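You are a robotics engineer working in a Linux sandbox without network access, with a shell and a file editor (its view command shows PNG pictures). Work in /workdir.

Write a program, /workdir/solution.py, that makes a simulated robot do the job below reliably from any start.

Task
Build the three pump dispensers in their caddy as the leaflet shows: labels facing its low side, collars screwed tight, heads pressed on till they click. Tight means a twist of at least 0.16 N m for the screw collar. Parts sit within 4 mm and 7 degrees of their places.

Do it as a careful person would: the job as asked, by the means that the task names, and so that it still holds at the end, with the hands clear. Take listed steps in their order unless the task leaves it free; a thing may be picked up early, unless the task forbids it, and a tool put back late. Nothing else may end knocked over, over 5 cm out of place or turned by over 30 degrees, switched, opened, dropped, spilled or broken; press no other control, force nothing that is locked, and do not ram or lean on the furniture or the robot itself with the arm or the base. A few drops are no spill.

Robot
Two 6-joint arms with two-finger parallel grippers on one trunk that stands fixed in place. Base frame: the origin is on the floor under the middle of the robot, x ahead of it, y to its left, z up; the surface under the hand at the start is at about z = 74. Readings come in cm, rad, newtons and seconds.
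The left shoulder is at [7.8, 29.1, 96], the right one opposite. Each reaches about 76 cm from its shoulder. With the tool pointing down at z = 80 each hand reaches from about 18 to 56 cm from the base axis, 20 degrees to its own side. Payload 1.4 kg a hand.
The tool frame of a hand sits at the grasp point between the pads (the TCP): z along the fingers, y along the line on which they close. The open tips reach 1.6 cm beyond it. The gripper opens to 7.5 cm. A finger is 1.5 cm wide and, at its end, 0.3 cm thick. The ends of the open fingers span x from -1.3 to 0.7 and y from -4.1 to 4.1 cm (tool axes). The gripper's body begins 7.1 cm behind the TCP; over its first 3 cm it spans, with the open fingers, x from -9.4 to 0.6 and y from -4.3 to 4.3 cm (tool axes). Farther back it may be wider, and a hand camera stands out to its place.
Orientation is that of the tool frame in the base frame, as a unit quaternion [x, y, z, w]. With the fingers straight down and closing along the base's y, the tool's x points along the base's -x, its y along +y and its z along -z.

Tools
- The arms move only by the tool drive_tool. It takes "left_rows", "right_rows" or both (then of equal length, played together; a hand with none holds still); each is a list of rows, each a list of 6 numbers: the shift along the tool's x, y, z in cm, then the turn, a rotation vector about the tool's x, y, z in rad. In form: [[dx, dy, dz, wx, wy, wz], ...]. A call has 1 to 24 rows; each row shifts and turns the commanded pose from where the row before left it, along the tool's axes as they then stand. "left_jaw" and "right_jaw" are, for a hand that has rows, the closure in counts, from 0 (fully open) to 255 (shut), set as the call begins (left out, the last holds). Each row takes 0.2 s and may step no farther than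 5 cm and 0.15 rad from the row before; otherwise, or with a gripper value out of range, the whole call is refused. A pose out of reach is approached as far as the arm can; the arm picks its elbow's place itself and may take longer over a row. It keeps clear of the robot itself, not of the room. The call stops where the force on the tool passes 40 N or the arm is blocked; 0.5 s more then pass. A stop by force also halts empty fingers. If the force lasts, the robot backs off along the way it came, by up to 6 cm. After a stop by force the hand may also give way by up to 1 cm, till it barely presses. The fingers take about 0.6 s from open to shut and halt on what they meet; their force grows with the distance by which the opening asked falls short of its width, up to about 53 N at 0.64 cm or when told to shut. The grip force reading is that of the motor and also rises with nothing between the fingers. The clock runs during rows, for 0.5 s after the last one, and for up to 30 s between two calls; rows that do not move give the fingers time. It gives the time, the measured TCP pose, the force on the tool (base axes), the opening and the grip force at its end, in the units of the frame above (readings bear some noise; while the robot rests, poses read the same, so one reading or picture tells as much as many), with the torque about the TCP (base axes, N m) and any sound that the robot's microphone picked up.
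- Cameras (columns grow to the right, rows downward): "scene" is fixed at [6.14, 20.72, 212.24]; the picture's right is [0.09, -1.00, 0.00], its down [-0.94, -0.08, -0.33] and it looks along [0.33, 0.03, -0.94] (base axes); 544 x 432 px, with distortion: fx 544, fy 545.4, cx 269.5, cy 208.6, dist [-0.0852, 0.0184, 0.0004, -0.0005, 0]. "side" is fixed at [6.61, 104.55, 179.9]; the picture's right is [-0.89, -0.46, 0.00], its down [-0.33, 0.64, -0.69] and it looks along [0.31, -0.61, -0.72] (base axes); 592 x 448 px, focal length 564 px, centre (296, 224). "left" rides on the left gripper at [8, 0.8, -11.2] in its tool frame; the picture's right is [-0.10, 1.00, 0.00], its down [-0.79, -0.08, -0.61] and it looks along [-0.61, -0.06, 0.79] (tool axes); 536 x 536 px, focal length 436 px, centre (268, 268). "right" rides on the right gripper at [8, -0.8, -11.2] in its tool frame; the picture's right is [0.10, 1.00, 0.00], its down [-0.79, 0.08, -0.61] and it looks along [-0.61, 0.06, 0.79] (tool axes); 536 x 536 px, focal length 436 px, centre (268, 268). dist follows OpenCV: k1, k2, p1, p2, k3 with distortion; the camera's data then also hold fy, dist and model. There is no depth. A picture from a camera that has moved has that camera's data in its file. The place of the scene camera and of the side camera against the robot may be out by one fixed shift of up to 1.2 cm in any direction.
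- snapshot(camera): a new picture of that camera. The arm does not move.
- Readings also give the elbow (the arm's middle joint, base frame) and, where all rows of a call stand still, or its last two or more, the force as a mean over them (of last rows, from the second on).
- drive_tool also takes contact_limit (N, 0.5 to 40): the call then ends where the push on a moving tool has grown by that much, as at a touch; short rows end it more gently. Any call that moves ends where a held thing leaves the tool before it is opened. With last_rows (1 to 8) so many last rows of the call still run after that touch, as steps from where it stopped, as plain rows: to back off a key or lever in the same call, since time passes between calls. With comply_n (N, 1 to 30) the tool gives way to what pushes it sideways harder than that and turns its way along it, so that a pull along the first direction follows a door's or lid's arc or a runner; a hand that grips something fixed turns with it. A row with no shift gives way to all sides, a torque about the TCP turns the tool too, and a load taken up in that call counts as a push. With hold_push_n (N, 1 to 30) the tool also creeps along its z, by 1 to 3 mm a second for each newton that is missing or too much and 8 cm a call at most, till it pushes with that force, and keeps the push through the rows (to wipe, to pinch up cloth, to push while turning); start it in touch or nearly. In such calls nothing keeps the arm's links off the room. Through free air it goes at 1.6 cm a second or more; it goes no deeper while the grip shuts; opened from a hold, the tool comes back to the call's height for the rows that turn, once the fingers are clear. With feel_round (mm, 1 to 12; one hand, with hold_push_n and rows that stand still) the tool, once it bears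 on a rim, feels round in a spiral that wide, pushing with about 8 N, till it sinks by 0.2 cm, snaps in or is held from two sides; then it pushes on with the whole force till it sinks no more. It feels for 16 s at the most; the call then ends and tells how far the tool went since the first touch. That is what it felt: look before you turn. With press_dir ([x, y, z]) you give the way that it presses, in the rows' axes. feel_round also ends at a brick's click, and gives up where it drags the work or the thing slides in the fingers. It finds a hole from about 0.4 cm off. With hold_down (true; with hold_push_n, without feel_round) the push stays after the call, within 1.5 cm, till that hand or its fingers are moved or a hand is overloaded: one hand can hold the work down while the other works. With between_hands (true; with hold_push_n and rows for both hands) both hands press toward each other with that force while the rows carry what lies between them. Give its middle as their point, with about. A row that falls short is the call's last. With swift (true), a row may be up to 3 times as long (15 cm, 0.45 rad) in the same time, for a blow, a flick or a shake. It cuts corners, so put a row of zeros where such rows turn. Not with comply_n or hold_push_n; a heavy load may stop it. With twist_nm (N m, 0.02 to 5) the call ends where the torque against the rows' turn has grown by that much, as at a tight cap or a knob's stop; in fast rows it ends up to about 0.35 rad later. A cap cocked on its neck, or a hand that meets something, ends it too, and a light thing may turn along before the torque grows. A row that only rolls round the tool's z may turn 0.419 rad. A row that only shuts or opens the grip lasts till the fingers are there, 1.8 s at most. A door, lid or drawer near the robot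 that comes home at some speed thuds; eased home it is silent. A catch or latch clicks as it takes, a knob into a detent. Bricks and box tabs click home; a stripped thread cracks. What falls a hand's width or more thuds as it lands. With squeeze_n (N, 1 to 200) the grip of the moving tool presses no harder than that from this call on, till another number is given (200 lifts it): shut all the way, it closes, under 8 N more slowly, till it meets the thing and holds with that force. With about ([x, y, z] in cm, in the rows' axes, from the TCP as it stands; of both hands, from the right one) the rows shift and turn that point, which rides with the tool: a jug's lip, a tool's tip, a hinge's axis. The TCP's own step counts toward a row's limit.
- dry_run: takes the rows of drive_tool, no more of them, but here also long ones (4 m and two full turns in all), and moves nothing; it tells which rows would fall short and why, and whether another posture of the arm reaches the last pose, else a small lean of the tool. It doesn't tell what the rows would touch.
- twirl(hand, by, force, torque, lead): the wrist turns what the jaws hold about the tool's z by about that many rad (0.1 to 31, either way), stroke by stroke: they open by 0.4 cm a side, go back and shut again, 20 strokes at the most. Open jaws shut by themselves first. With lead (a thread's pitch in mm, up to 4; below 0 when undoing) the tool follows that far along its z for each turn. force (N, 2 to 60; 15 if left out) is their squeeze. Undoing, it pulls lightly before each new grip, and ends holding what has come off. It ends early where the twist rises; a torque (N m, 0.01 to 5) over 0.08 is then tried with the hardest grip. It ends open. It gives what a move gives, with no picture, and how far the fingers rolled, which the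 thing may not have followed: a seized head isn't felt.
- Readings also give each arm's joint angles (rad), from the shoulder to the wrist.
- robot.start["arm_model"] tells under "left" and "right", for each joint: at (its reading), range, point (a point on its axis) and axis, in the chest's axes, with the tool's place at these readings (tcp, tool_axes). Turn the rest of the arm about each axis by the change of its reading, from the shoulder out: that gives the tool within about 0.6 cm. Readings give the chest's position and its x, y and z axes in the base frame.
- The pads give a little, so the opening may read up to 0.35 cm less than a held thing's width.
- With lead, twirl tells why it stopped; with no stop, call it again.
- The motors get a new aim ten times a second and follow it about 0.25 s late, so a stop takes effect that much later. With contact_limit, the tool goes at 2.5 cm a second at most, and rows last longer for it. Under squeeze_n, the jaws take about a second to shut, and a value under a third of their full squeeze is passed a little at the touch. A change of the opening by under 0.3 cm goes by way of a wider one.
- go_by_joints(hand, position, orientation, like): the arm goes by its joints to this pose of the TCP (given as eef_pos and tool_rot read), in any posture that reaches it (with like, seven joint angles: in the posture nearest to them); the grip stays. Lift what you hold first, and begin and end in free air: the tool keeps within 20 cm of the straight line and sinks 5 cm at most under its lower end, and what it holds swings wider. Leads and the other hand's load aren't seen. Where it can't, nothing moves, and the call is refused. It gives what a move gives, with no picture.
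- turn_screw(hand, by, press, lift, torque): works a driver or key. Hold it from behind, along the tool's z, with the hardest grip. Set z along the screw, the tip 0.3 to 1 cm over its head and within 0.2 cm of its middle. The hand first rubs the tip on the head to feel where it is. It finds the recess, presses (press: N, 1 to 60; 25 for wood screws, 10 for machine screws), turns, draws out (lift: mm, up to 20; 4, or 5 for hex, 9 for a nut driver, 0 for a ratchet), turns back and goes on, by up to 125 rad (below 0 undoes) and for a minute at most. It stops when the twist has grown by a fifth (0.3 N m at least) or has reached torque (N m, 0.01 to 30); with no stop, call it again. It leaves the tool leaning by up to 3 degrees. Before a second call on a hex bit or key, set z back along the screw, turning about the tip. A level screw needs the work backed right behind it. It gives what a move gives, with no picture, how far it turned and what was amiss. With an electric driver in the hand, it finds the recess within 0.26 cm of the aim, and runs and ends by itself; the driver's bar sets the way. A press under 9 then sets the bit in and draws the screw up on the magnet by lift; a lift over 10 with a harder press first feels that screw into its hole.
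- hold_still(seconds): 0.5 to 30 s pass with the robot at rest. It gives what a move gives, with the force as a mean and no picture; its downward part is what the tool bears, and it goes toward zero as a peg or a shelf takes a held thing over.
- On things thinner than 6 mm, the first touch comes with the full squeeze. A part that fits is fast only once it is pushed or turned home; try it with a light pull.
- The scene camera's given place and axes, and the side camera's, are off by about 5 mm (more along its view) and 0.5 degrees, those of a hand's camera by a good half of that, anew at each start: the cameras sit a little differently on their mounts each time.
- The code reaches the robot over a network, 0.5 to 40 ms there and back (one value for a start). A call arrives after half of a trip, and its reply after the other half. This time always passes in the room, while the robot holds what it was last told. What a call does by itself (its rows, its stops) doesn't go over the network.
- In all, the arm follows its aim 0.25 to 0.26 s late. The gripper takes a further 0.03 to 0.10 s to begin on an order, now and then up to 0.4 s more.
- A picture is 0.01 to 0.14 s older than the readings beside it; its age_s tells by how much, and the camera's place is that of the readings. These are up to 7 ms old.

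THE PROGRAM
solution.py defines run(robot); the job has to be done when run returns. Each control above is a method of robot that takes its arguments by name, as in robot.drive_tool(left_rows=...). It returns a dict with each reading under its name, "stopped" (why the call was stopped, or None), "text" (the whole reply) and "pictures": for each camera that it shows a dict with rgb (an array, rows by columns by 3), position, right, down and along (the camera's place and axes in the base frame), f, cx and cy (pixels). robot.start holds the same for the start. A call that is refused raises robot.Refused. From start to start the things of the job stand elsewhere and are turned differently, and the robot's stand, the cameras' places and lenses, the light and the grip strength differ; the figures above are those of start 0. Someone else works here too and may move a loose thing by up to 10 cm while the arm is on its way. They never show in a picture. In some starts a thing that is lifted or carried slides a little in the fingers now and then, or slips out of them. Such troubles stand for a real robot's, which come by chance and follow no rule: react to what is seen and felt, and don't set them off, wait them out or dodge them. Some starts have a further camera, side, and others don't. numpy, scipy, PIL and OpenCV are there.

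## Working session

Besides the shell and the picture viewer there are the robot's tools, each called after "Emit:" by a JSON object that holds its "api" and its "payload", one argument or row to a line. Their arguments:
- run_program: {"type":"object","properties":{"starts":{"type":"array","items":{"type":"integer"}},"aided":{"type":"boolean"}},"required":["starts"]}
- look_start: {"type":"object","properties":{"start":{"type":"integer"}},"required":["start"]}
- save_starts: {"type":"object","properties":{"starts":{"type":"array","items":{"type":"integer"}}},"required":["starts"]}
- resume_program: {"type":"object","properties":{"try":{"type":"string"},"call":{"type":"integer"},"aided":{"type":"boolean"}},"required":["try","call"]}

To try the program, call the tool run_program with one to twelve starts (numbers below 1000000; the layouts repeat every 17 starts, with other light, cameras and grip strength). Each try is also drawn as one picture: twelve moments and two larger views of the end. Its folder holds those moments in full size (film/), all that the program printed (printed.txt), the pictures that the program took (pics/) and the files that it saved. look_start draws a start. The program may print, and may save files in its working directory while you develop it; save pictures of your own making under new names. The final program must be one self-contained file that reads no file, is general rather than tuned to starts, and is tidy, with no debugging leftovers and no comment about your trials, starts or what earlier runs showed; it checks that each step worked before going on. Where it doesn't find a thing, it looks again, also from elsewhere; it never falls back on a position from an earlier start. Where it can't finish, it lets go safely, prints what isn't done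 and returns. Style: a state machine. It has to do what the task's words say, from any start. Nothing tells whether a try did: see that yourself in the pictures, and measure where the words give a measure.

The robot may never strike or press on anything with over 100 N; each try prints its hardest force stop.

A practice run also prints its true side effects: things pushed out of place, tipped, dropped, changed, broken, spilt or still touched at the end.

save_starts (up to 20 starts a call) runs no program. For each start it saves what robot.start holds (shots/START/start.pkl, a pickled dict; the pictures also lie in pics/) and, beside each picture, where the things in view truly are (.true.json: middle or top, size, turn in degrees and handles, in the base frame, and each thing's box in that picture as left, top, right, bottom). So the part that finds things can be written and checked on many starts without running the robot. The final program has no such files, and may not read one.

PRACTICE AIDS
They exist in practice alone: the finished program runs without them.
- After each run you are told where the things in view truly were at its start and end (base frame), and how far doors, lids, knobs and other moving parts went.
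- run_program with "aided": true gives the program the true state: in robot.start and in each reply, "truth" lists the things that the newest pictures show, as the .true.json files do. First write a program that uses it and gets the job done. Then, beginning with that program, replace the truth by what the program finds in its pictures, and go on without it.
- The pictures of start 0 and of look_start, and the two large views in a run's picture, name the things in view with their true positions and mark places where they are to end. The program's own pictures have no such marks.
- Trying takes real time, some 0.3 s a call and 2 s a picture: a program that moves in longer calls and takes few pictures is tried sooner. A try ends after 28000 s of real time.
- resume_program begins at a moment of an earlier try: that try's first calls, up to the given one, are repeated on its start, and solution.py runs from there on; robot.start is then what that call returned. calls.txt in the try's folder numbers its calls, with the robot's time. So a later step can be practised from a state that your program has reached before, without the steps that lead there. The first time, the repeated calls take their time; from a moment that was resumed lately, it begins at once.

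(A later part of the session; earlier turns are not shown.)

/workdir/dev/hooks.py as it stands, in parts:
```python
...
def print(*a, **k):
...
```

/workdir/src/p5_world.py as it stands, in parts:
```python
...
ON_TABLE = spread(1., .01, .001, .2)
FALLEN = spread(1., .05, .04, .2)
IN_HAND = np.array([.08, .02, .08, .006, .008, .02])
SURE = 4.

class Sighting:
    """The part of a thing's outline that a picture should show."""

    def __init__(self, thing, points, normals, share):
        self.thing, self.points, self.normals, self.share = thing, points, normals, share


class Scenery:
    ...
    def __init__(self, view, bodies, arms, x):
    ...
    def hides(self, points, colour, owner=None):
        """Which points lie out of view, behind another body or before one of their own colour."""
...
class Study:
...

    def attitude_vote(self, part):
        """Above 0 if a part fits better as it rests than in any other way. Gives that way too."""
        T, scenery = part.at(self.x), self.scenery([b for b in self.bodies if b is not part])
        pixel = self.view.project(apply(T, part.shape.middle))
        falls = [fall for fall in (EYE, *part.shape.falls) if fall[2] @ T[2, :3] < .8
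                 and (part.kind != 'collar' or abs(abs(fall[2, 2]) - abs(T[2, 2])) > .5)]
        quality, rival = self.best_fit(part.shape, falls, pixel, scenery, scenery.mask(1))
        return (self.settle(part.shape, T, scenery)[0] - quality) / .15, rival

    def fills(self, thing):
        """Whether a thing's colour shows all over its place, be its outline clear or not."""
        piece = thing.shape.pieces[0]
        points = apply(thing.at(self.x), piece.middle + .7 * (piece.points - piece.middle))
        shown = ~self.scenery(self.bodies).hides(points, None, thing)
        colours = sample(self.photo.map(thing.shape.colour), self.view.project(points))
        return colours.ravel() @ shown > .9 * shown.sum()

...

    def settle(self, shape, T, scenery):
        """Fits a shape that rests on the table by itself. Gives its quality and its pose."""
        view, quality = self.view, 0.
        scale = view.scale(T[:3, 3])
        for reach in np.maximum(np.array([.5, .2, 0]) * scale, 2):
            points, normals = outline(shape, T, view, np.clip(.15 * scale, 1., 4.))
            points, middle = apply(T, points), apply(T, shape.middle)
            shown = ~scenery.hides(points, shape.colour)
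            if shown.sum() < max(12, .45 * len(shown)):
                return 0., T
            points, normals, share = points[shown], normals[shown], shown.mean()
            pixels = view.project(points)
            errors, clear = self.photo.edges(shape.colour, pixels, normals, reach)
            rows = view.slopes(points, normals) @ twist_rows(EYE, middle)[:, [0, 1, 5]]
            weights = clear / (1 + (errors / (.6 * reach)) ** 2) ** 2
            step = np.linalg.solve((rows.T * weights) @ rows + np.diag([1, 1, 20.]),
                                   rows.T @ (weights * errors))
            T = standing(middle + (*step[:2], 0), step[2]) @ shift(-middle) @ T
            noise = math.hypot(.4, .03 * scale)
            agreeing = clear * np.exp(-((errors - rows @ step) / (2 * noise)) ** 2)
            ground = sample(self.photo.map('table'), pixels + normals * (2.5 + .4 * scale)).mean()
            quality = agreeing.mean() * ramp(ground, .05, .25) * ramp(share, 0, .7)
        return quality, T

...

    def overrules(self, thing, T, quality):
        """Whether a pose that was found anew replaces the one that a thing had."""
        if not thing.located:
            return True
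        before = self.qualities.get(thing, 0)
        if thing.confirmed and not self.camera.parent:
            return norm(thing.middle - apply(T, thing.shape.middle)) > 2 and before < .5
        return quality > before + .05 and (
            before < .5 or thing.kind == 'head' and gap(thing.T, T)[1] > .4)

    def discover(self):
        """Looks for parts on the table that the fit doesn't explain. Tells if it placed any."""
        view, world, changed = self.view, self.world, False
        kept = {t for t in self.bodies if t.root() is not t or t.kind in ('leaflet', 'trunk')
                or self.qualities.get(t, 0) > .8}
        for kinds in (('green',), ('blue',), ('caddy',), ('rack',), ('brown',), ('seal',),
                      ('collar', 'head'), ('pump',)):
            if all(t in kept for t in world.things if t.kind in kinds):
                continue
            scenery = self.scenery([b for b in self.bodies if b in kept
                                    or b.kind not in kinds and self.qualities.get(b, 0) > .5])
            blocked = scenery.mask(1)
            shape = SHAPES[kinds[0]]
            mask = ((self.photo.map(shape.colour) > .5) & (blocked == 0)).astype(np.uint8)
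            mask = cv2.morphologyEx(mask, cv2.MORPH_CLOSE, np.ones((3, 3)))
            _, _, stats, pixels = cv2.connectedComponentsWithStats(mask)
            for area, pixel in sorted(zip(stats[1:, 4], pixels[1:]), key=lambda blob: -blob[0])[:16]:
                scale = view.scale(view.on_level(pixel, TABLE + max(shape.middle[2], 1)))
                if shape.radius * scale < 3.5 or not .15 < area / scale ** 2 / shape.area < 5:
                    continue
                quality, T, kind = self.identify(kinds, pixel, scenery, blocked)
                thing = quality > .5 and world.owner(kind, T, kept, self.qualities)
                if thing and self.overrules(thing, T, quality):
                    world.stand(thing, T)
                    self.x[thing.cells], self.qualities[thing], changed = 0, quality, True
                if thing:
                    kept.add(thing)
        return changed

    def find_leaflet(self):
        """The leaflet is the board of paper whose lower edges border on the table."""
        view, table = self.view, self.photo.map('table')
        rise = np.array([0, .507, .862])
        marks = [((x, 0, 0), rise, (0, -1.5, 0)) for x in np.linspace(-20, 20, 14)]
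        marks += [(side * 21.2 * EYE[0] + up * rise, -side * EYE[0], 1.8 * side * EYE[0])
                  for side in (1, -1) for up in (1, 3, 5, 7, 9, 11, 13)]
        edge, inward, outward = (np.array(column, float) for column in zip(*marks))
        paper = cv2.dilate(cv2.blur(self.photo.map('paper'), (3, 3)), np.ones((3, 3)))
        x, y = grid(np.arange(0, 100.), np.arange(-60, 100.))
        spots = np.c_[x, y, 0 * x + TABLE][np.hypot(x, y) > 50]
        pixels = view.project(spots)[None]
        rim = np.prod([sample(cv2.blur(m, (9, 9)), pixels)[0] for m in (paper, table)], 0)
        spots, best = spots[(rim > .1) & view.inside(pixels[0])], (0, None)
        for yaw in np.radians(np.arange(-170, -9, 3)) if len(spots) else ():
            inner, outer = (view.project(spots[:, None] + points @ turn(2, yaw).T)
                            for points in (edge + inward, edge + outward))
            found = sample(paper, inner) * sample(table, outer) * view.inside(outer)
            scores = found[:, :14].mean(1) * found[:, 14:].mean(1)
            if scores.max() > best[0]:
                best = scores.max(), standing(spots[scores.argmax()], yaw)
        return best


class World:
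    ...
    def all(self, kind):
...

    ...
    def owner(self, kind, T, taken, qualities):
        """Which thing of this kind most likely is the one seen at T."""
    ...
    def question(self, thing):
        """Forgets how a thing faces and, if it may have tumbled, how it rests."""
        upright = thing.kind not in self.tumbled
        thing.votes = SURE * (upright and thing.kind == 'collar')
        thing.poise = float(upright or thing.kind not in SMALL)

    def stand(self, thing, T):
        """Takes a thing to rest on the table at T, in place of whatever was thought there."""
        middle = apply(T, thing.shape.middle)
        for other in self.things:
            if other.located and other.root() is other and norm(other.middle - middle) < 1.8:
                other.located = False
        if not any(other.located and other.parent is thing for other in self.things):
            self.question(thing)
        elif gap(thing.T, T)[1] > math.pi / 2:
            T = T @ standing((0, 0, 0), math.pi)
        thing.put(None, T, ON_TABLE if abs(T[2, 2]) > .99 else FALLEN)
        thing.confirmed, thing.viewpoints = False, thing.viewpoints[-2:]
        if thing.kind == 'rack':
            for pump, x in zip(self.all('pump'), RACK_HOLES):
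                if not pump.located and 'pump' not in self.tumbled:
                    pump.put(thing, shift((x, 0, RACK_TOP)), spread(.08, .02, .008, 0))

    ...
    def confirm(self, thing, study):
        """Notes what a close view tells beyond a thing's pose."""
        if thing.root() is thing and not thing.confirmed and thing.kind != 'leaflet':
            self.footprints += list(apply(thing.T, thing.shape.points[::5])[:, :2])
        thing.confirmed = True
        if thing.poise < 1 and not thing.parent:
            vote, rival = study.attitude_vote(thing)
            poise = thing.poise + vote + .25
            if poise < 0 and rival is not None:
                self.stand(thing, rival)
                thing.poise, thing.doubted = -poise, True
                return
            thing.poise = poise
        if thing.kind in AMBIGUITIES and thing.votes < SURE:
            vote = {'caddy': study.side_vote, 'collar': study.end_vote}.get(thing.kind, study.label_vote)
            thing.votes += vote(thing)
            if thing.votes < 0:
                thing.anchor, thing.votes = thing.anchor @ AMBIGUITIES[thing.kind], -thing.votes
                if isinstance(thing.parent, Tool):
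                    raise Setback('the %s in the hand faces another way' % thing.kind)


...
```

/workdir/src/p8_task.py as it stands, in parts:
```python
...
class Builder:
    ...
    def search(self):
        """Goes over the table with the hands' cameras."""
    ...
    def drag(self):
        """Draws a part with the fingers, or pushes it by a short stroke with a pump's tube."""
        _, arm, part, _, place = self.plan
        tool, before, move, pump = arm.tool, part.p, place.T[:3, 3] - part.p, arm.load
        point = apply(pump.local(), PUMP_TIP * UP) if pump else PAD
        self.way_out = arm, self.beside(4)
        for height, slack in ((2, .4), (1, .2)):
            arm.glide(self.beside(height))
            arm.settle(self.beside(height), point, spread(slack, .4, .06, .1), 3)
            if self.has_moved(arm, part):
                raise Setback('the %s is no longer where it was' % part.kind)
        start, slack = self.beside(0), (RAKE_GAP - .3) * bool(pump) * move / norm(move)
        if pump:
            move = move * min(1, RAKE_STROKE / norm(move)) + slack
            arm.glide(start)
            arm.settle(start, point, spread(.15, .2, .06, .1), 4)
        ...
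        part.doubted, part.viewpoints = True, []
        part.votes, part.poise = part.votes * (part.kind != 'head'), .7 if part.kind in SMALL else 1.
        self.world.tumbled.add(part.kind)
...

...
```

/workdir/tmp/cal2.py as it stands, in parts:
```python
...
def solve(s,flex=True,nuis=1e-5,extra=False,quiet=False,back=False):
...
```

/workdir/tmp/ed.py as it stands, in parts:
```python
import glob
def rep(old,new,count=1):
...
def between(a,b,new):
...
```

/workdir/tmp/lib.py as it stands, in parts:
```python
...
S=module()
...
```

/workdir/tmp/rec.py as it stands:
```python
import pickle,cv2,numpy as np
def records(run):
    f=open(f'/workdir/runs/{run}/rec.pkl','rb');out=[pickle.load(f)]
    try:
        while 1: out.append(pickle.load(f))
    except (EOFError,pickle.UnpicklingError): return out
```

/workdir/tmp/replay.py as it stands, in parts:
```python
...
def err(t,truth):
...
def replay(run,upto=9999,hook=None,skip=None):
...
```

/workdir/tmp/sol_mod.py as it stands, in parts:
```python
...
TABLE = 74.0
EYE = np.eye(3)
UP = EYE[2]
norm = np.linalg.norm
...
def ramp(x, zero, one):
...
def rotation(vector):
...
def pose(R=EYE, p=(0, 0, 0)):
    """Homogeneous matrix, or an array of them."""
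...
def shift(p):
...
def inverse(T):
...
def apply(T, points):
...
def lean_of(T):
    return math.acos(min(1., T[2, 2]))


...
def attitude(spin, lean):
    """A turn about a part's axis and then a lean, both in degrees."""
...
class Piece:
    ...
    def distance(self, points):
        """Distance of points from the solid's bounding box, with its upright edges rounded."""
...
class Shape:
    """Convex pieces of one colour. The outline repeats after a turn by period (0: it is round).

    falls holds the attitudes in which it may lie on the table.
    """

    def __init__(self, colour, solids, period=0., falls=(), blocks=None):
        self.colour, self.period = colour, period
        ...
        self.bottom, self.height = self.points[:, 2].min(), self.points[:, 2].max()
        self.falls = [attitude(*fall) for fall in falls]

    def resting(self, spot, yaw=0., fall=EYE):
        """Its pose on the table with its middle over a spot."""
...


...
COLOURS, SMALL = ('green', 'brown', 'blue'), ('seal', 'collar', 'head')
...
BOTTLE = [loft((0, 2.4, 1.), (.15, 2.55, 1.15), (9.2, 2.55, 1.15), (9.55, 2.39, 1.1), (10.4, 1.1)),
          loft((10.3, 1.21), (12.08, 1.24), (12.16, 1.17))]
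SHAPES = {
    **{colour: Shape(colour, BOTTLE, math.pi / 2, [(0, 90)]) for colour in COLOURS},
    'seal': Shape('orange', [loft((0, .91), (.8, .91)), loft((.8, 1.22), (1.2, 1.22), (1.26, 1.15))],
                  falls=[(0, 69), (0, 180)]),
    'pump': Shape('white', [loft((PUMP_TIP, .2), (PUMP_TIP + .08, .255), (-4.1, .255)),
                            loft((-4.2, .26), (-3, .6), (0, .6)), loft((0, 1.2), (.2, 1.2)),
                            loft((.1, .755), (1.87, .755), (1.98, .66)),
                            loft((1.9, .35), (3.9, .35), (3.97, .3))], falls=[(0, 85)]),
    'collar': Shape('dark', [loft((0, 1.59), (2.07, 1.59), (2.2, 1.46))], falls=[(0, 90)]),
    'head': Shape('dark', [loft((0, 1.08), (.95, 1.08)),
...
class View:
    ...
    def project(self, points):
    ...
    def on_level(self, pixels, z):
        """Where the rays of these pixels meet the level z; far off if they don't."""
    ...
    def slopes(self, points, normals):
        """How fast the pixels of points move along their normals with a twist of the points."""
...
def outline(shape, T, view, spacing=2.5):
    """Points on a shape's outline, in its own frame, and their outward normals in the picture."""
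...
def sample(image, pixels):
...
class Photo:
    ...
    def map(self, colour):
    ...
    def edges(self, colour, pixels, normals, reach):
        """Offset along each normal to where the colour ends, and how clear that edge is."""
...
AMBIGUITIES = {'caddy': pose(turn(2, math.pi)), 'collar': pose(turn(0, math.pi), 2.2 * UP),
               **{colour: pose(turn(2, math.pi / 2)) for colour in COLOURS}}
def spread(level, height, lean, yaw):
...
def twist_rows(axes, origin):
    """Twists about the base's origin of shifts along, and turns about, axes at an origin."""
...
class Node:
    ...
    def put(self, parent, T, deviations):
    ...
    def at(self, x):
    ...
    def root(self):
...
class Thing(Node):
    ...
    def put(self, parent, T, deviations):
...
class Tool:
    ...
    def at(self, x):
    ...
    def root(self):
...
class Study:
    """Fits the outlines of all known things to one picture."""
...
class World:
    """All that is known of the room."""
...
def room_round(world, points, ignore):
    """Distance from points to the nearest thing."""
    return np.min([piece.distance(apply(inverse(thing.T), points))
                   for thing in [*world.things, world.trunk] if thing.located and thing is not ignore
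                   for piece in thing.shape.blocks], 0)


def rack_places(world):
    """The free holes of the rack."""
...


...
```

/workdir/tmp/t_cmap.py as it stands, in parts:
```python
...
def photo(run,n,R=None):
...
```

View /workdir/tmp/m.png

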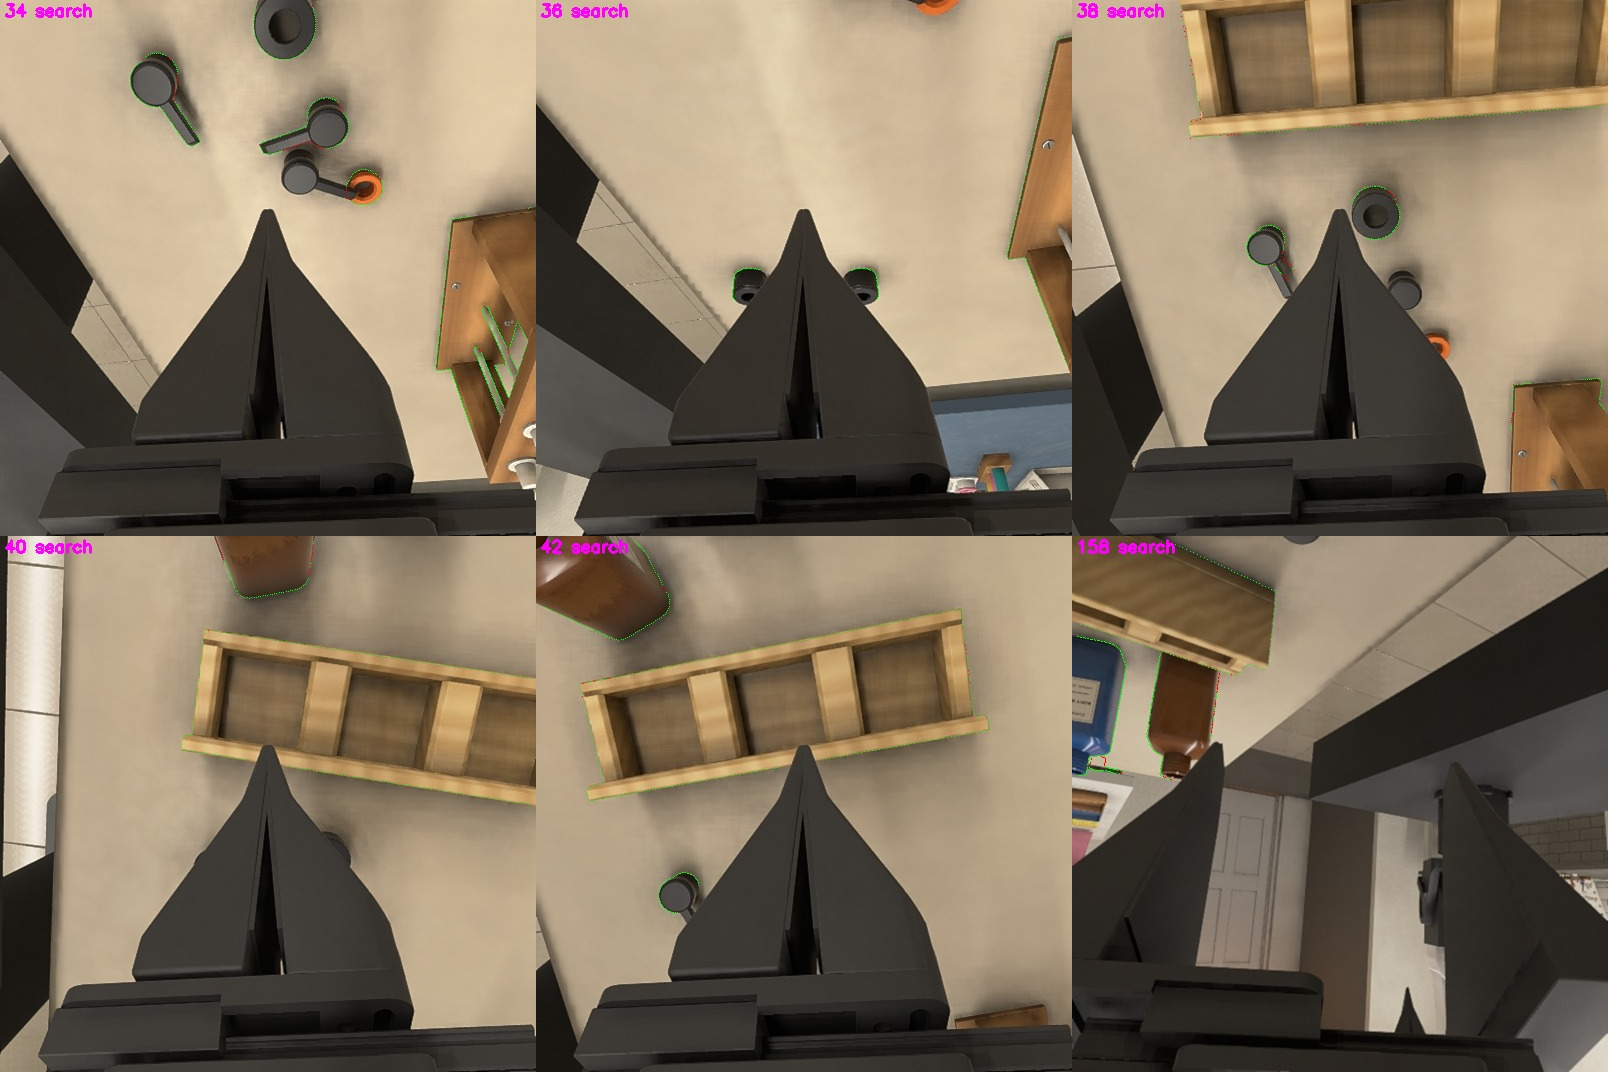

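```bash
cd /workdir/tmp; cat replay.py; grep -n "def settle" -A120 ../src/p5_world.py | sed -n 1,5p >/dev/null; cat > e4.py <<'EOF'
from ed import *
rep("""    falls holds the attitudes in which it may lie on the table.
""","""    falls holds the attitudes in which it may lie on the table, and props some in which it may
    lean on something else.
""")
rep("def __init__(self, colour, solids, period=0., falls=(), blocks=None):","def __init__(self, colour, solids, period=0., falls=(), props=(), blocks=None):")
rep("""        self.falls = [attitude(*fall) for fall in falls]
""","""        self.falls, self.props = ([attitude(*way) for way in ways] for ways in (falls, props))
""")
rep('''    def resting(self, spot''','''    def rests(self, T):
        """Whether a pose is one in which it can stay on the table by itself."""
        low = (self.points @ T[2, :3]).min() + T[2, 3] < TABLE + .15
        return low and any(abs(abs(fall[2, 2]) - abs(T[2, 2])) < .02 for fall in (EYE, *self.falls))

    def resting(self, spot''')
rep("""Shape(colour, BOTTLE, math.pi / 2, [(0, 90)]) for colour in COLOURS},""","""Shape(colour, BOTTLE, math.pi / 2, [(0, 90)], [(0, 25), (45, 45), (0, 60)])
       for colour in COLOURS},""")
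rep("""(3.97, .3))], falls=[(0, 85)]),""","""(3.97, .3))],
                  falls=[(0, 85)], props=[(0, 25), (0, 55), (0, 115)]),""")
rep("""FALLEN = spread(1., .05, .04, .2)
""","""FALLEN, PROPPED = spread(1., .05, .04, .2), spread(1., 1., .15, .2)
""")
between('''    def attitude_vote(self, part):''','''    def fills(''','''    def attitude_vote(self, part):
        """Above 0 if a part fits better as it rests than in any other way. Gives that way too."""
        T, scenery = part.at(self.x), self.scenery([b for b in self.bodies if b is not part])
        pixel, rivals = self.view.project(apply(T, part.shape.middle)), [(0., None)]
        for quality, other in self.fits(part.kind, pixel, scenery, scenery.mask(1)):
            _, across, along = np.diag(T.T @ other)[:3]
            if (abs(along) if part.kind == 'collar' else along) < .97 or (
                    part.kind == 'head' and across < 0 and abs(T[2, 2]) < .9):
                rivals.append((quality, other))
        quality, rival = max(rivals, key=lambda fit: fit[0])
        return (self.settle(part.shape, T, scenery, not part.shape.rests(T))[0] - quality) / .15, rival

''')
between('''    def settle(self, shape, T, scenery):''','''    def overrules(''','''    def settle(self, shape, T, scenery, propped=False):
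        """Fits a shape that rests on the table, or on anything if propped. Gives quality and pose."""
        view, quality = self.view, 0.
        scale, free = view.scale(T[:3, 3]), np.array([1, 1, propped, propped, propped, 1])
        for reach in np.maximum(np.array([1, .8, .6, .3] * propped + [.5, .2, 0]) * scale, 2):
            points, normals = outline(shape, T, view, np.clip(.15 * scale, 1., 4.))
            points, middle = apply(T, points), apply(T, shape.middle)
            shown = ~scenery.hides(points, shape.colour)
            if shown.sum() < max(12, .45 * len(shown)):
                return 0., T
            points, normals, share = points[shown], normals[shown], shown.mean()
            pixels = view.project(points)
            errors, clear = self.photo.edges(shape.colour, pixels, normals, reach)
            rows = view.slopes(points, normals) @ twist_rows(EYE, middle) * free
            weights = clear / (1 + (errors / (.6 * reach)) ** 2) ** 2
            damping = np.diag([1, 1, 1, 20, 20, 20]) * (1 + propped * scale)
            step = np.linalg.solve((rows.T * weights) @ rows + damping, rows.T @ (weights * errors))
            T = pose(rotation(step[3:]), middle + step[:3]) @ shift(-middle) @ T
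            noise = math.hypot(.4, .03 * scale)
            agreeing = clear * np.exp(-((errors - rows @ step) / (2 * noise)) ** 2)
            ground = sample(self.photo.map('table'), pixels + normals * (2.5 + .4 * scale)).mean()
            quality = agreeing.mean() * ramp(ground + .2 * propped, .05, .25) * ramp(share, 0, .7)
        return quality - .04 * (T[2, 2] < .9) - .08 * propped, T

    def guesses(self, shape, fall, pixel, blocked, lift=0.):
        """Scores and poses of the likeliest ways for a shape in one attitude to cover a patch."""
        view, found = self.view, []
        centre = view.on_level(pixel, apply(shape.resting(UP, 0, fall), shape.middle)[2] + lift)
        if not 15 < norm(centre[:2]) < 115:
            return []
        window = (.5 + .35 * shape.radius) * view.scale(centre)
        period = shape.period if abs(fall[2, 2]) > .99 else 2 * math.pi
        for yaw in np.arange(0, period or .1, math.pi / 12):
            T = shift(lift * UP) @ shape.resting(centre, yaw, fall)
            points, normals = outline(shape, T, view, 1 + window / 14)
            if len(points):
                shifts, scores = self.photo.search(shape.colour, view.project(apply(T, points)),
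                                                   normals, window, blocked)
                moved = view.on_level(pixel + shifts[scores.argmax()], centre[2]) - centre
                found.append((scores.max(), shift(moved) @ T))
        return [guess for guess in best_first(found)[:2] if guess[0] > .25]

    def propped_fits(self, kind, falls, pixel, scenery, blocked):
        """Qualities and poses of a part that leans or lies on another thing."""
        shape, world = SHAPES[kind], self.world
        props = [t for t in world.things if t.located and t.kind not in (kind, 'leaflet')
                 and (t.fitted or t.kind not in SMALL) and not isinstance(t.parent, Tool)]
        if distance_to(props, self.view.on_level(pixel, TABLE + 4)[None]) > shape.radius + 2:
            return []
        starts = best_first(guess for fall in falls + shape.props for lift in (.5, 4)
                            for guess in self.guesses(shape, fall, pixel, blocked, lift))
        fits = [self.settle(shape, T, scenery, True) for _, T in starts[:6]]
        return [(quality, T) for quality, T in fits for points in [apply(T, shape.core)]
                if apply(T, shape.points)[:, 2].min() > TABLE - 1.5
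                and distance_to(props, points).min() < shape.girth + 1]

    def fits(self, kind, pixel, scenery, blocked):
        """Qualities and poses of the ways in which a thing may explain a patch of its colour."""
        shape, tumbled = SHAPES[kind], kind in self.world.tumbled and bool(SHAPES[kind].falls)
        falls = [EYE] * (kind != 'pump') + shape.falls * tumbled
        starts = [T for fall in falls for _, T in self.guesses(shape, fall, pixel, blocked)]
        starts += [T @ AMBIGUITIES[kind] for T in starts[:1] if kind == 'caddy']
        fits = [self.settle(shape, T, scenery) for T in starts]
        if tumbled and self.camera.parent and all(quality < .75 for quality, _ in fits):
            fits += self.propped_fits(kind, falls, pixel, scenery, blocked)
        return fits

''')
between('''    def discover(self):''','''    def find_leaflet(''','''    def patches(self, shape, blocked):
        """Middles of the patches of a shape's colour that are about its size, the largest first."""
        view = self.view
        mask = ((self.photo.map(shape.colour) > .5) & (blocked == 0)).astype(np.uint8)
        mask = cv2.morphologyEx(mask, cv2.MORPH_CLOSE, np.ones((3, 3)))
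        _, _, stats, pixels = cv2.connectedComponentsWithStats(mask)
        for area, pixel in best_first(zip(stats[1:, 4], pixels[1:]))[:16]:
            scale = view.scale(view.on_level(pixel, TABLE + max(shape.middle[2], 1)))
            if shape.radius * scale > 3.5 and .15 < area / scale ** 2 / shape.area < 5:
                yield tuple(pixel)

    def discover(self):
        """Looks for parts that the fit doesn't explain. Tells if it placed any.

        Parts may touch each other, so what is left of a patch is looked at again.
        """
        world, changed = self.world, False
        kept = {t for t in self.bodies if t.root() is not t or t.kind in ('leaflet', 'trunk')
                or self.qualities.get(t, 0) > .8}
        for kinds in (('green',), ('blue',), ('caddy',), ('rack',), ('brown',), ('seal',),
                      ('collar', 'head'), ('pump',)):
            tried, count = set(), 0
            while count < len(kept) and any(t not in kept for t in world.things if t.kind in kinds):
                scenery = self.scenery([b for b in self.bodies if b in kept
                                        or b.kind not in kinds and self.qualities.get(b, 0) > .5])
                blocked, count = scenery.mask(1), len(kept)
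                for pixel in [p for p in self.patches(SHAPES[kinds[0]], blocked) if p not in tried]:
                    tried.add(pixel)
                    fits = best_first((*fit, kind) for kind in kinds
                                      for fit in self.fits(kind, np.array(pixel), scenery, blocked))
                    quality, T, kind = fits[0] if fits else (0, None, None)
                    thing = quality > .5 and world.owner(kind, T, kept, self.qualities)
                    if thing and self.overrules(thing, T, quality):
                        world.stand(thing, T)
                        self.x[thing.cells], self.qualities[thing], changed = 0, quality, True
                    if thing:
                        kept.add(thing)
        return changed

''')
rep('''class Sighting:''','''def best_first(offers):
    return sorted(offers, key=lambda offer: -offer[0])


def distance_to(things, points):
    """Distance from points to the nearest of some things."""
    return np.min([np.full(len(points), 99.)] + [piece.distance(apply(inverse(thing.T), points))
                   for thing in things for piece in thing.shape.blocks], 0)


class Sighting:''')
rep("""        quality, rival = max(rivals, key=lambda fit: fit[0])
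""","""        quality, rival = best_first(rivals)[0]
""")
between('''    return np.min([piece.distance(apply(inverse(thing.T), points))
                   for thing in [*world.things''','''def rack_places''','''    return distance_to([t for t in [*world.things, world.trunk] if t.located and t is not ignore],
                       points)


''')
rep("""        return [(quality, T) for quality, T in fits for points in [apply(T, shape.core)]
                if apply(T, shape.points)[:, 2].min() > TABLE - 1.5
                and distance_to(props, points).min() < shape.girth + 1]
""","""        return [(quality, T) for quality, T in fits for points in [apply(T, shape.points)]
                if points[:, 2].min() > TABLE - 1.5 and distance_to(props, points).min() < 3]
""")
rep("""        thing.poise = float(upright or thing.kind not in SMALL)
""","""        thing.poise = float(upright or not thing.shape.falls)
""")
rep("""        thing.put(None, T, ON_TABLE if abs(T[2, 2]) > .99 else FALLEN)
""","""        flat = ON_TABLE if abs(T[2, 2]) > .99 else FALLEN
        thing.put(None, T, flat if thing.shape.rests(T) else PROPPED)
""")
rep("""            poise = thing.poise + vote + .25
""","""            poise = thing.poise + min(vote + .25, 1 if thing.shape.rests(thing.T) else .5)
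""")
rep("part.votes, part.poise = part.votes * (part.kind != 'head'), .7 if part.kind in SMALL else 1.","part.votes, part.poise = part.votes * (part.kind != 'head'), .7")
EOF
python e4.py; python -c "import lib"
```

```text
"""Runs the present perception over the events of a recorded run."""
from lib import *
from rec import records
class Robot:
    def __init__(s,start): s.start=start
def decode(p): return {**p,'rgb':cv2.imdecode(p['rgb'],1)} if p['rgb'].ndim<3 else p
MID={'seal':(0,0,.64),'pump':(0,0,-3.6),'caddy':(0,0,3.1),'collar':(0,0,1.1),'head':(0,-1.55,1.1)}
def err(t,truth):
    c=S.apply(t.T,MID.get(t.kind,(0,0,6.1)));o=[a for a in truth if KIND.get(a['name'])==t.kind]
    if not o: return np.full(3,np.nan)
    return c-min((np.array(a['centre'],float) for a in o),key=lambda p:np.linalg.norm(p-c))
def events(run):
    f=open(f'/workdir/runs/{run}/events.pkl','rb');E=[]
    try:
        while 1: E.append(pickle.load(f))
    except (EOFError,pickle.UnpicklingError): return E[0] if isinstance(E[0],list) else E
def replay(run,upto=9999,hook=None,skip=None):
    R=records(run);E=events(run)
    w=S.World(Robot(R[0]));truth=R[0].get('truth')
    get=lambda i:None if i is None else w.tools[i] if isinstance(i,str) else w.things[i]
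    for n,state,op,*a in E:
        if n>upto: break
        if op=='update': w.tools[a[0]].update(*a[1:])
        elif op=='look':
            n+=not a[1]
            if n>=len(R): break
            if skip and skip(n,state,a[0]): continue
            pic=R[0]['pictures'][a[0]] if a[1] else decode(R[n][2]['pictures'][a[0]])
            if n: truth=R[n][2].get('truth',truth)
            st=w.look(a[0],pic,a[2])
            if hook: hook(w,n,state,a[0],pic,st,truth)
        elif op=='lose': w.lose(get(a[0]))
        elif op=='loosen': get(a[0]).loosen(a[1])
        elif op=='spin': get(a[0]).spin(*a[1:])
        elif op=='attach':
            t=get(a[0]);t.attach(get(a[1]),a[2])
            if state=='release': t.anchor[2,3]=S.PARTS[t.kind].seat or S.CADDY_FLOOR;w.let_go=t
        elif op=='take': w.take(get(a[0]),get(a[1]),a[2])
        elif op=='put':
            t,p,T,d,before,grip=get(a[0]),get(a[1]),*a[2:]
            if isinstance(p,S.Tool): w.take(t,p,grip)
            elif p is None: t.put(None,S.shift((t.p-before[:3,3])*(1,1,0))@T,d)
            else:
                e=S.inverse(p.T)@t.T
                t.put(p,T if p.kind!='caddy' else S.standing((e[0,3],e[1,3],T[2,3]),S.yaw_of(e)),d);t.fitted=True;w.let_go=None
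    return w
```

```bash
cd /workdir/tmp; export OMP_NUM_THREADS=1 OPENBLAS_NUM_THREADS=1; cat > e5.py <<'EOF'
from ed import *
rep("""        low = (self.points @ T[2, :3]).min() + T[2, 3] < TABLE + .15
        return low and any(abs(abs(fall[2, 2]) - abs(T[2, 2])) < .02 for fall in (EYE, *self.falls))
""","""        leans = np.array([0, math.pi, *map(lean_of, self.falls)])
        return apply(T, self.points)[:, 2].min() < TABLE + .3 and abs(leans - lean_of(T)).min() < .08
""")
rep("return math.acos(min(1., T[2, 2]))","return math.acos(np.clip(T[2, 2], -1, 1))")
EOF
python e5.py; cat > t2.py <<'EOF'
from replay import *
run,kind,a,b=sys.argv[1],sys.argv[2],int(sys.argv[3]),int(sys.argv[4])
lose=S.World.lose;cnt=[0]
T0=[time.time()];N=[0]
def hook(w,n,state,cam,pic,st,truth):
    N[0]=n
    if n>=a:
        o=[]
        for t in w.all(kind):
            if t.located and not t.fitted: o.append('%s err %s lean %.0f q %.2f poise %.2f votes %.1f%s'%(t.middle,err(t,truth),math.degrees(S.lean_of(t.T)),st.qualities.get(t,-1),t.poise,t.votes,' MISS'*(t in st.missing)))
        print(n,cam,'%.1fs'%(time.time()-T0[0]),*o,sep=' | ')
    T0[0]=time.time()
def mylose(self,t):
    if N[0]<a: lose(self,t)
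S.World.lose=mylose
S.Study.__name__
look=S.World.look
S.World.look=lambda s,name,pic=None,seek=False: look(s,name,pic,seek or not all(t.located for t in s.things) and N[0]>=a)
replay(run,b,hook)
EOF
python t2.py 022_start3 green 102 135; python t2.py 022_start7 head 33 42 | cut -c1-260
```

```text
102 | scene | 0.8s
103 | side | 0.7s | [57.85 14.71 76.78] err [ 0.04 -3.   -2.42] lean 88 q 0.73 poise 0.00 votes 0.0
105 | left | 2.4s | [56.83 17.6  79.06] err [-0.99 -0.11 -0.13] lean 60 q 0.78 poise 0.50 votes 1.2
107 | left | 1.3s | [56.8  17.55 79.13] err [-1.02 -0.16 -0.06] lean 60 q 0.81 poise 1.00 votes 2.7
108 | scene | 0.4s | [56.8  17.54 79.13] err [-1.01 -0.17 -0.06] lean 60 q 1.00 poise 1.00 votes 2.7
109 | side | 0.1s | [56.8  17.53 79.15] err [-1.02 -0.18 -0.04] lean 60 q 0.90 poise 1.00 votes 2.7
111 | left | 0.1s | [56.8  17.54 79.14] err [-1.02 -0.16 -0.05] lean 60 q 0.91 poise 1.00 votes 4.2
113 | left | 0.1s | [56.8  17.53 79.14] err [-1.02 -0.17 -0.05] lean 60 q 0.62 poise 1.00 votes 4.2
115 | left | 0.2s | [56.81 17.53 79.14] err [-1.01 -0.17 -0.05] lean 60 q 0.93 poise 1.00 votes 4.2
117 | left | 0.1s | [56.8  17.54 79.14] err [-1.01 -0.17 -0.05] lean 60 q 0.87 poise 1.00 votes 4.2
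119 | left | 0.1s | [56.81 17.54 79.14] err [-1.01 -0.17 -0.05] lean 60 q 0.88 poise 1.00 votes 4.2
120 | scene | 0.3s | [56.81 17.53 79.13] err [-1.01 -0.17 -0.06] lean 60 q 0.98 poise 1.00 votes 4.2
121 | side | 0.1s | [56.81 17.53 79.14] err [-1.01 -0.17 -0.05] lean 60 q 0.82 poise 1.00 votes 4.2
123 | left | 0.1s | [56.81 17.53 79.14] err [-1.01 -0.17 -0.05] lean 60 q 0.83 poise 1.00 votes 4.2
125 | left | 0.1s | [56.81 17.53 79.14] err [-1.01 -0.17 -0.05] lean 60 q 0.79 poise 1.00 votes 4.2
126 | scene | 0.4s | [56.81 17.53 79.14] err [-1.01 -0.17 -0.05] lean 60 q 1.00 poise 1.00 votes 4.2
127 | side | 0.1s | [56.8  17.53 79.14] err [-1.01 -0.17 -0.05] lean 60 q 0.90 poise 1.00 votes 4.2
130 | left | 0.1s | [56.8  17.53 79.14] err [-1.01 -0.17 -0.05] lean 60 q 0.90 poise 1.00 votes 4.2
132 | left | 0.1s | [56.8  17.53 79.14] err [-1.01 -0.17 -0.05] lean 60 q 0.86 poise 1.00 votes 4.2
134 | left | 0.1s | [56.8  17.53 79.14] err [-1.01 -0.17 -0.05] lean 60 q 0.69 poise 1.00 votes 4.2
136 | left | 0.2s | [56.8  17.53 79.14] err [-1.01 -0.17 -0.05] lean 60 q 0.91 poise 1.00 votes 4.2
34 | left | 1.7s | [29.57 20.   75.05] err [ 0.47 -0.    0.  ] lean 0 q 0.85 poise 1.00 votes 1.0 | [37.72 13.09 75.05] err [ 0.42 -0.01  0.  ] lean 0 q 0.79 poise 1.00 votes 1.0 | [37.01 16.74 75.05] err [0.51 0.04 0.  ] lean 0 q 0.75 poise 1.00 votes 0.0
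36 | left | 0.3s | [29.57 20.   75.05] err [ 0.47 -0.    0.  ] lean 0 q -1.00 poise 1.00 votes 1.0 | [37.72 13.09 75.05] err [ 0.42 -0.01  0.  ] lean 0 q -1.00 poise 1.00 votes 1.0 | [37.01 16.74 75.05] err [0.51 0.04 0.  ] lean 0 q -1.00 poise 1.00 votes 0.0
38 | left | 0.8s | [30.   20.18 75.05] err [0.9  0.18 0.  ] lean 0 q 0.71 poise 1.00 votes 1.0 | [37.72 13.08 75.05] err [ 0.42 -0.02  0.  ] lean 0 q -1.00 poise 1.00 votes 1.0 | [37.01 16.74 75.05] err [0.51 0.04 0.  ] lean 0 q -1.00 poise 1.00 votes 0.0
40 | left | 2.8s | [30.   20.18 75.05] err [0.9  0.18 0.  ] lean 0 q -1.00 poise 1.00 votes 1.0 | [37.72 13.09 75.05] err [ 0.42 -0.01  0.  ] lean 0 q -1.00 poise 1.00 votes 1.0 | [37.01 16.74 75.05] err [ 0.51  0.04 -0.  ] lean 0 q -1.00 poise 1.00 votes 0.0
42 | left | 2.2s | [30.   20.16 75.05] err [0.9  0.16 0.  ] lean 0 q 1.00 poise 1.00 votes 1.0 | [37.73 13.07 75.05] err [ 0.43 -0.03  0.  ] lean 0 q -1.00 poise 1.00 votes 1.0 | [37.01 16.73 75.05] err [ 0.51  0.03 -0.  ] lean 0 q -1.00 poise 1.00 votes 0.0
```

```bash
cd /workdir; ls; ls runs | tail -20; wc -l src/*.py; cat mk.sh; cat dev/x6.py
```

```text
dev
mk.sh
pics
runs
shots
solution.py
src
src_v17
src_v18
src_v19
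src_v20
start0
tmp
020_start4
020_start6
021_start10
021_start14
021_start16
021_start22
021_start23
021_start26
021_start29
021_start34
021_start36
021_start38
021_start49
021_start6
022_start1
022_start23
022_start3
022_start4
022_start5
022_start7
   196 src/p1_geometry.py
   140 src/p2_shapes.py
   198 src/p3_vision.py
   249 src/p4_belief.py
   615 src/p5_world.py
   367 src/p6_motion.py
   450 src/p7_plans.py
   725 src/p8_task.py
  2940 total
#!/bin/bash
# usage: mk.sh [extra files]  -> development build
cd /workdir; cat src/p*.py dev/hooks.py "$@" > solution.py; python -m py_compile solution.py && rm -rf __pycache__
# ---- practice: the hand opens in mid-carry, and collars are not screwed
DROP = {'green': .12, 'brown': .12, 'blue': .12, 'seal': .4, 'pump': .25, 'collar': .4, 'head': .5}
_D.rng = None; _D.seen = set()
_follow = Arm.follow
def follow(self, path):
    b, load = _D.builder, self.load
    if load and b.state.__name__ == 'align' and len(path) > 5 and id(load) not in _D.seen and not load.fitted:
        _D.rng = _D.rng or np.random.default_rng(int(1e3 * abs(self.world.robot.start['left_eef_pos'][0])) + int(self.world.robot.start['pictures']['scene']['rgb'].sum()))
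        _D.seen.add(id(load))
        if _D.rng.random() < DROP[load.kind]:
            aims, _ = self.lead(path); k = int(_D.rng.uniform(.1, .75) * len(path)) + 1
            self.command(aims[:k]); say('DROP', load.kind, load.p, 'lean %.0f' % math.degrees(lean_of(load.T)))
            self.command(aims[k:k + 2], **{self.side + '_jaw': 100})
            self.command([self.aim] * 4, **{self.side + '_jaw': 255}, squeeze_n=200)
    return _follow(self, path)
Arm.follow = follow
def take_collar(self):
    self.job.done = True; return self.choose
Builder.take_collar = take_collar
def stop_at(b): return b.setbacks >= 30 or _D.n > 1100 or b.job and b.job.attempts > 20
```

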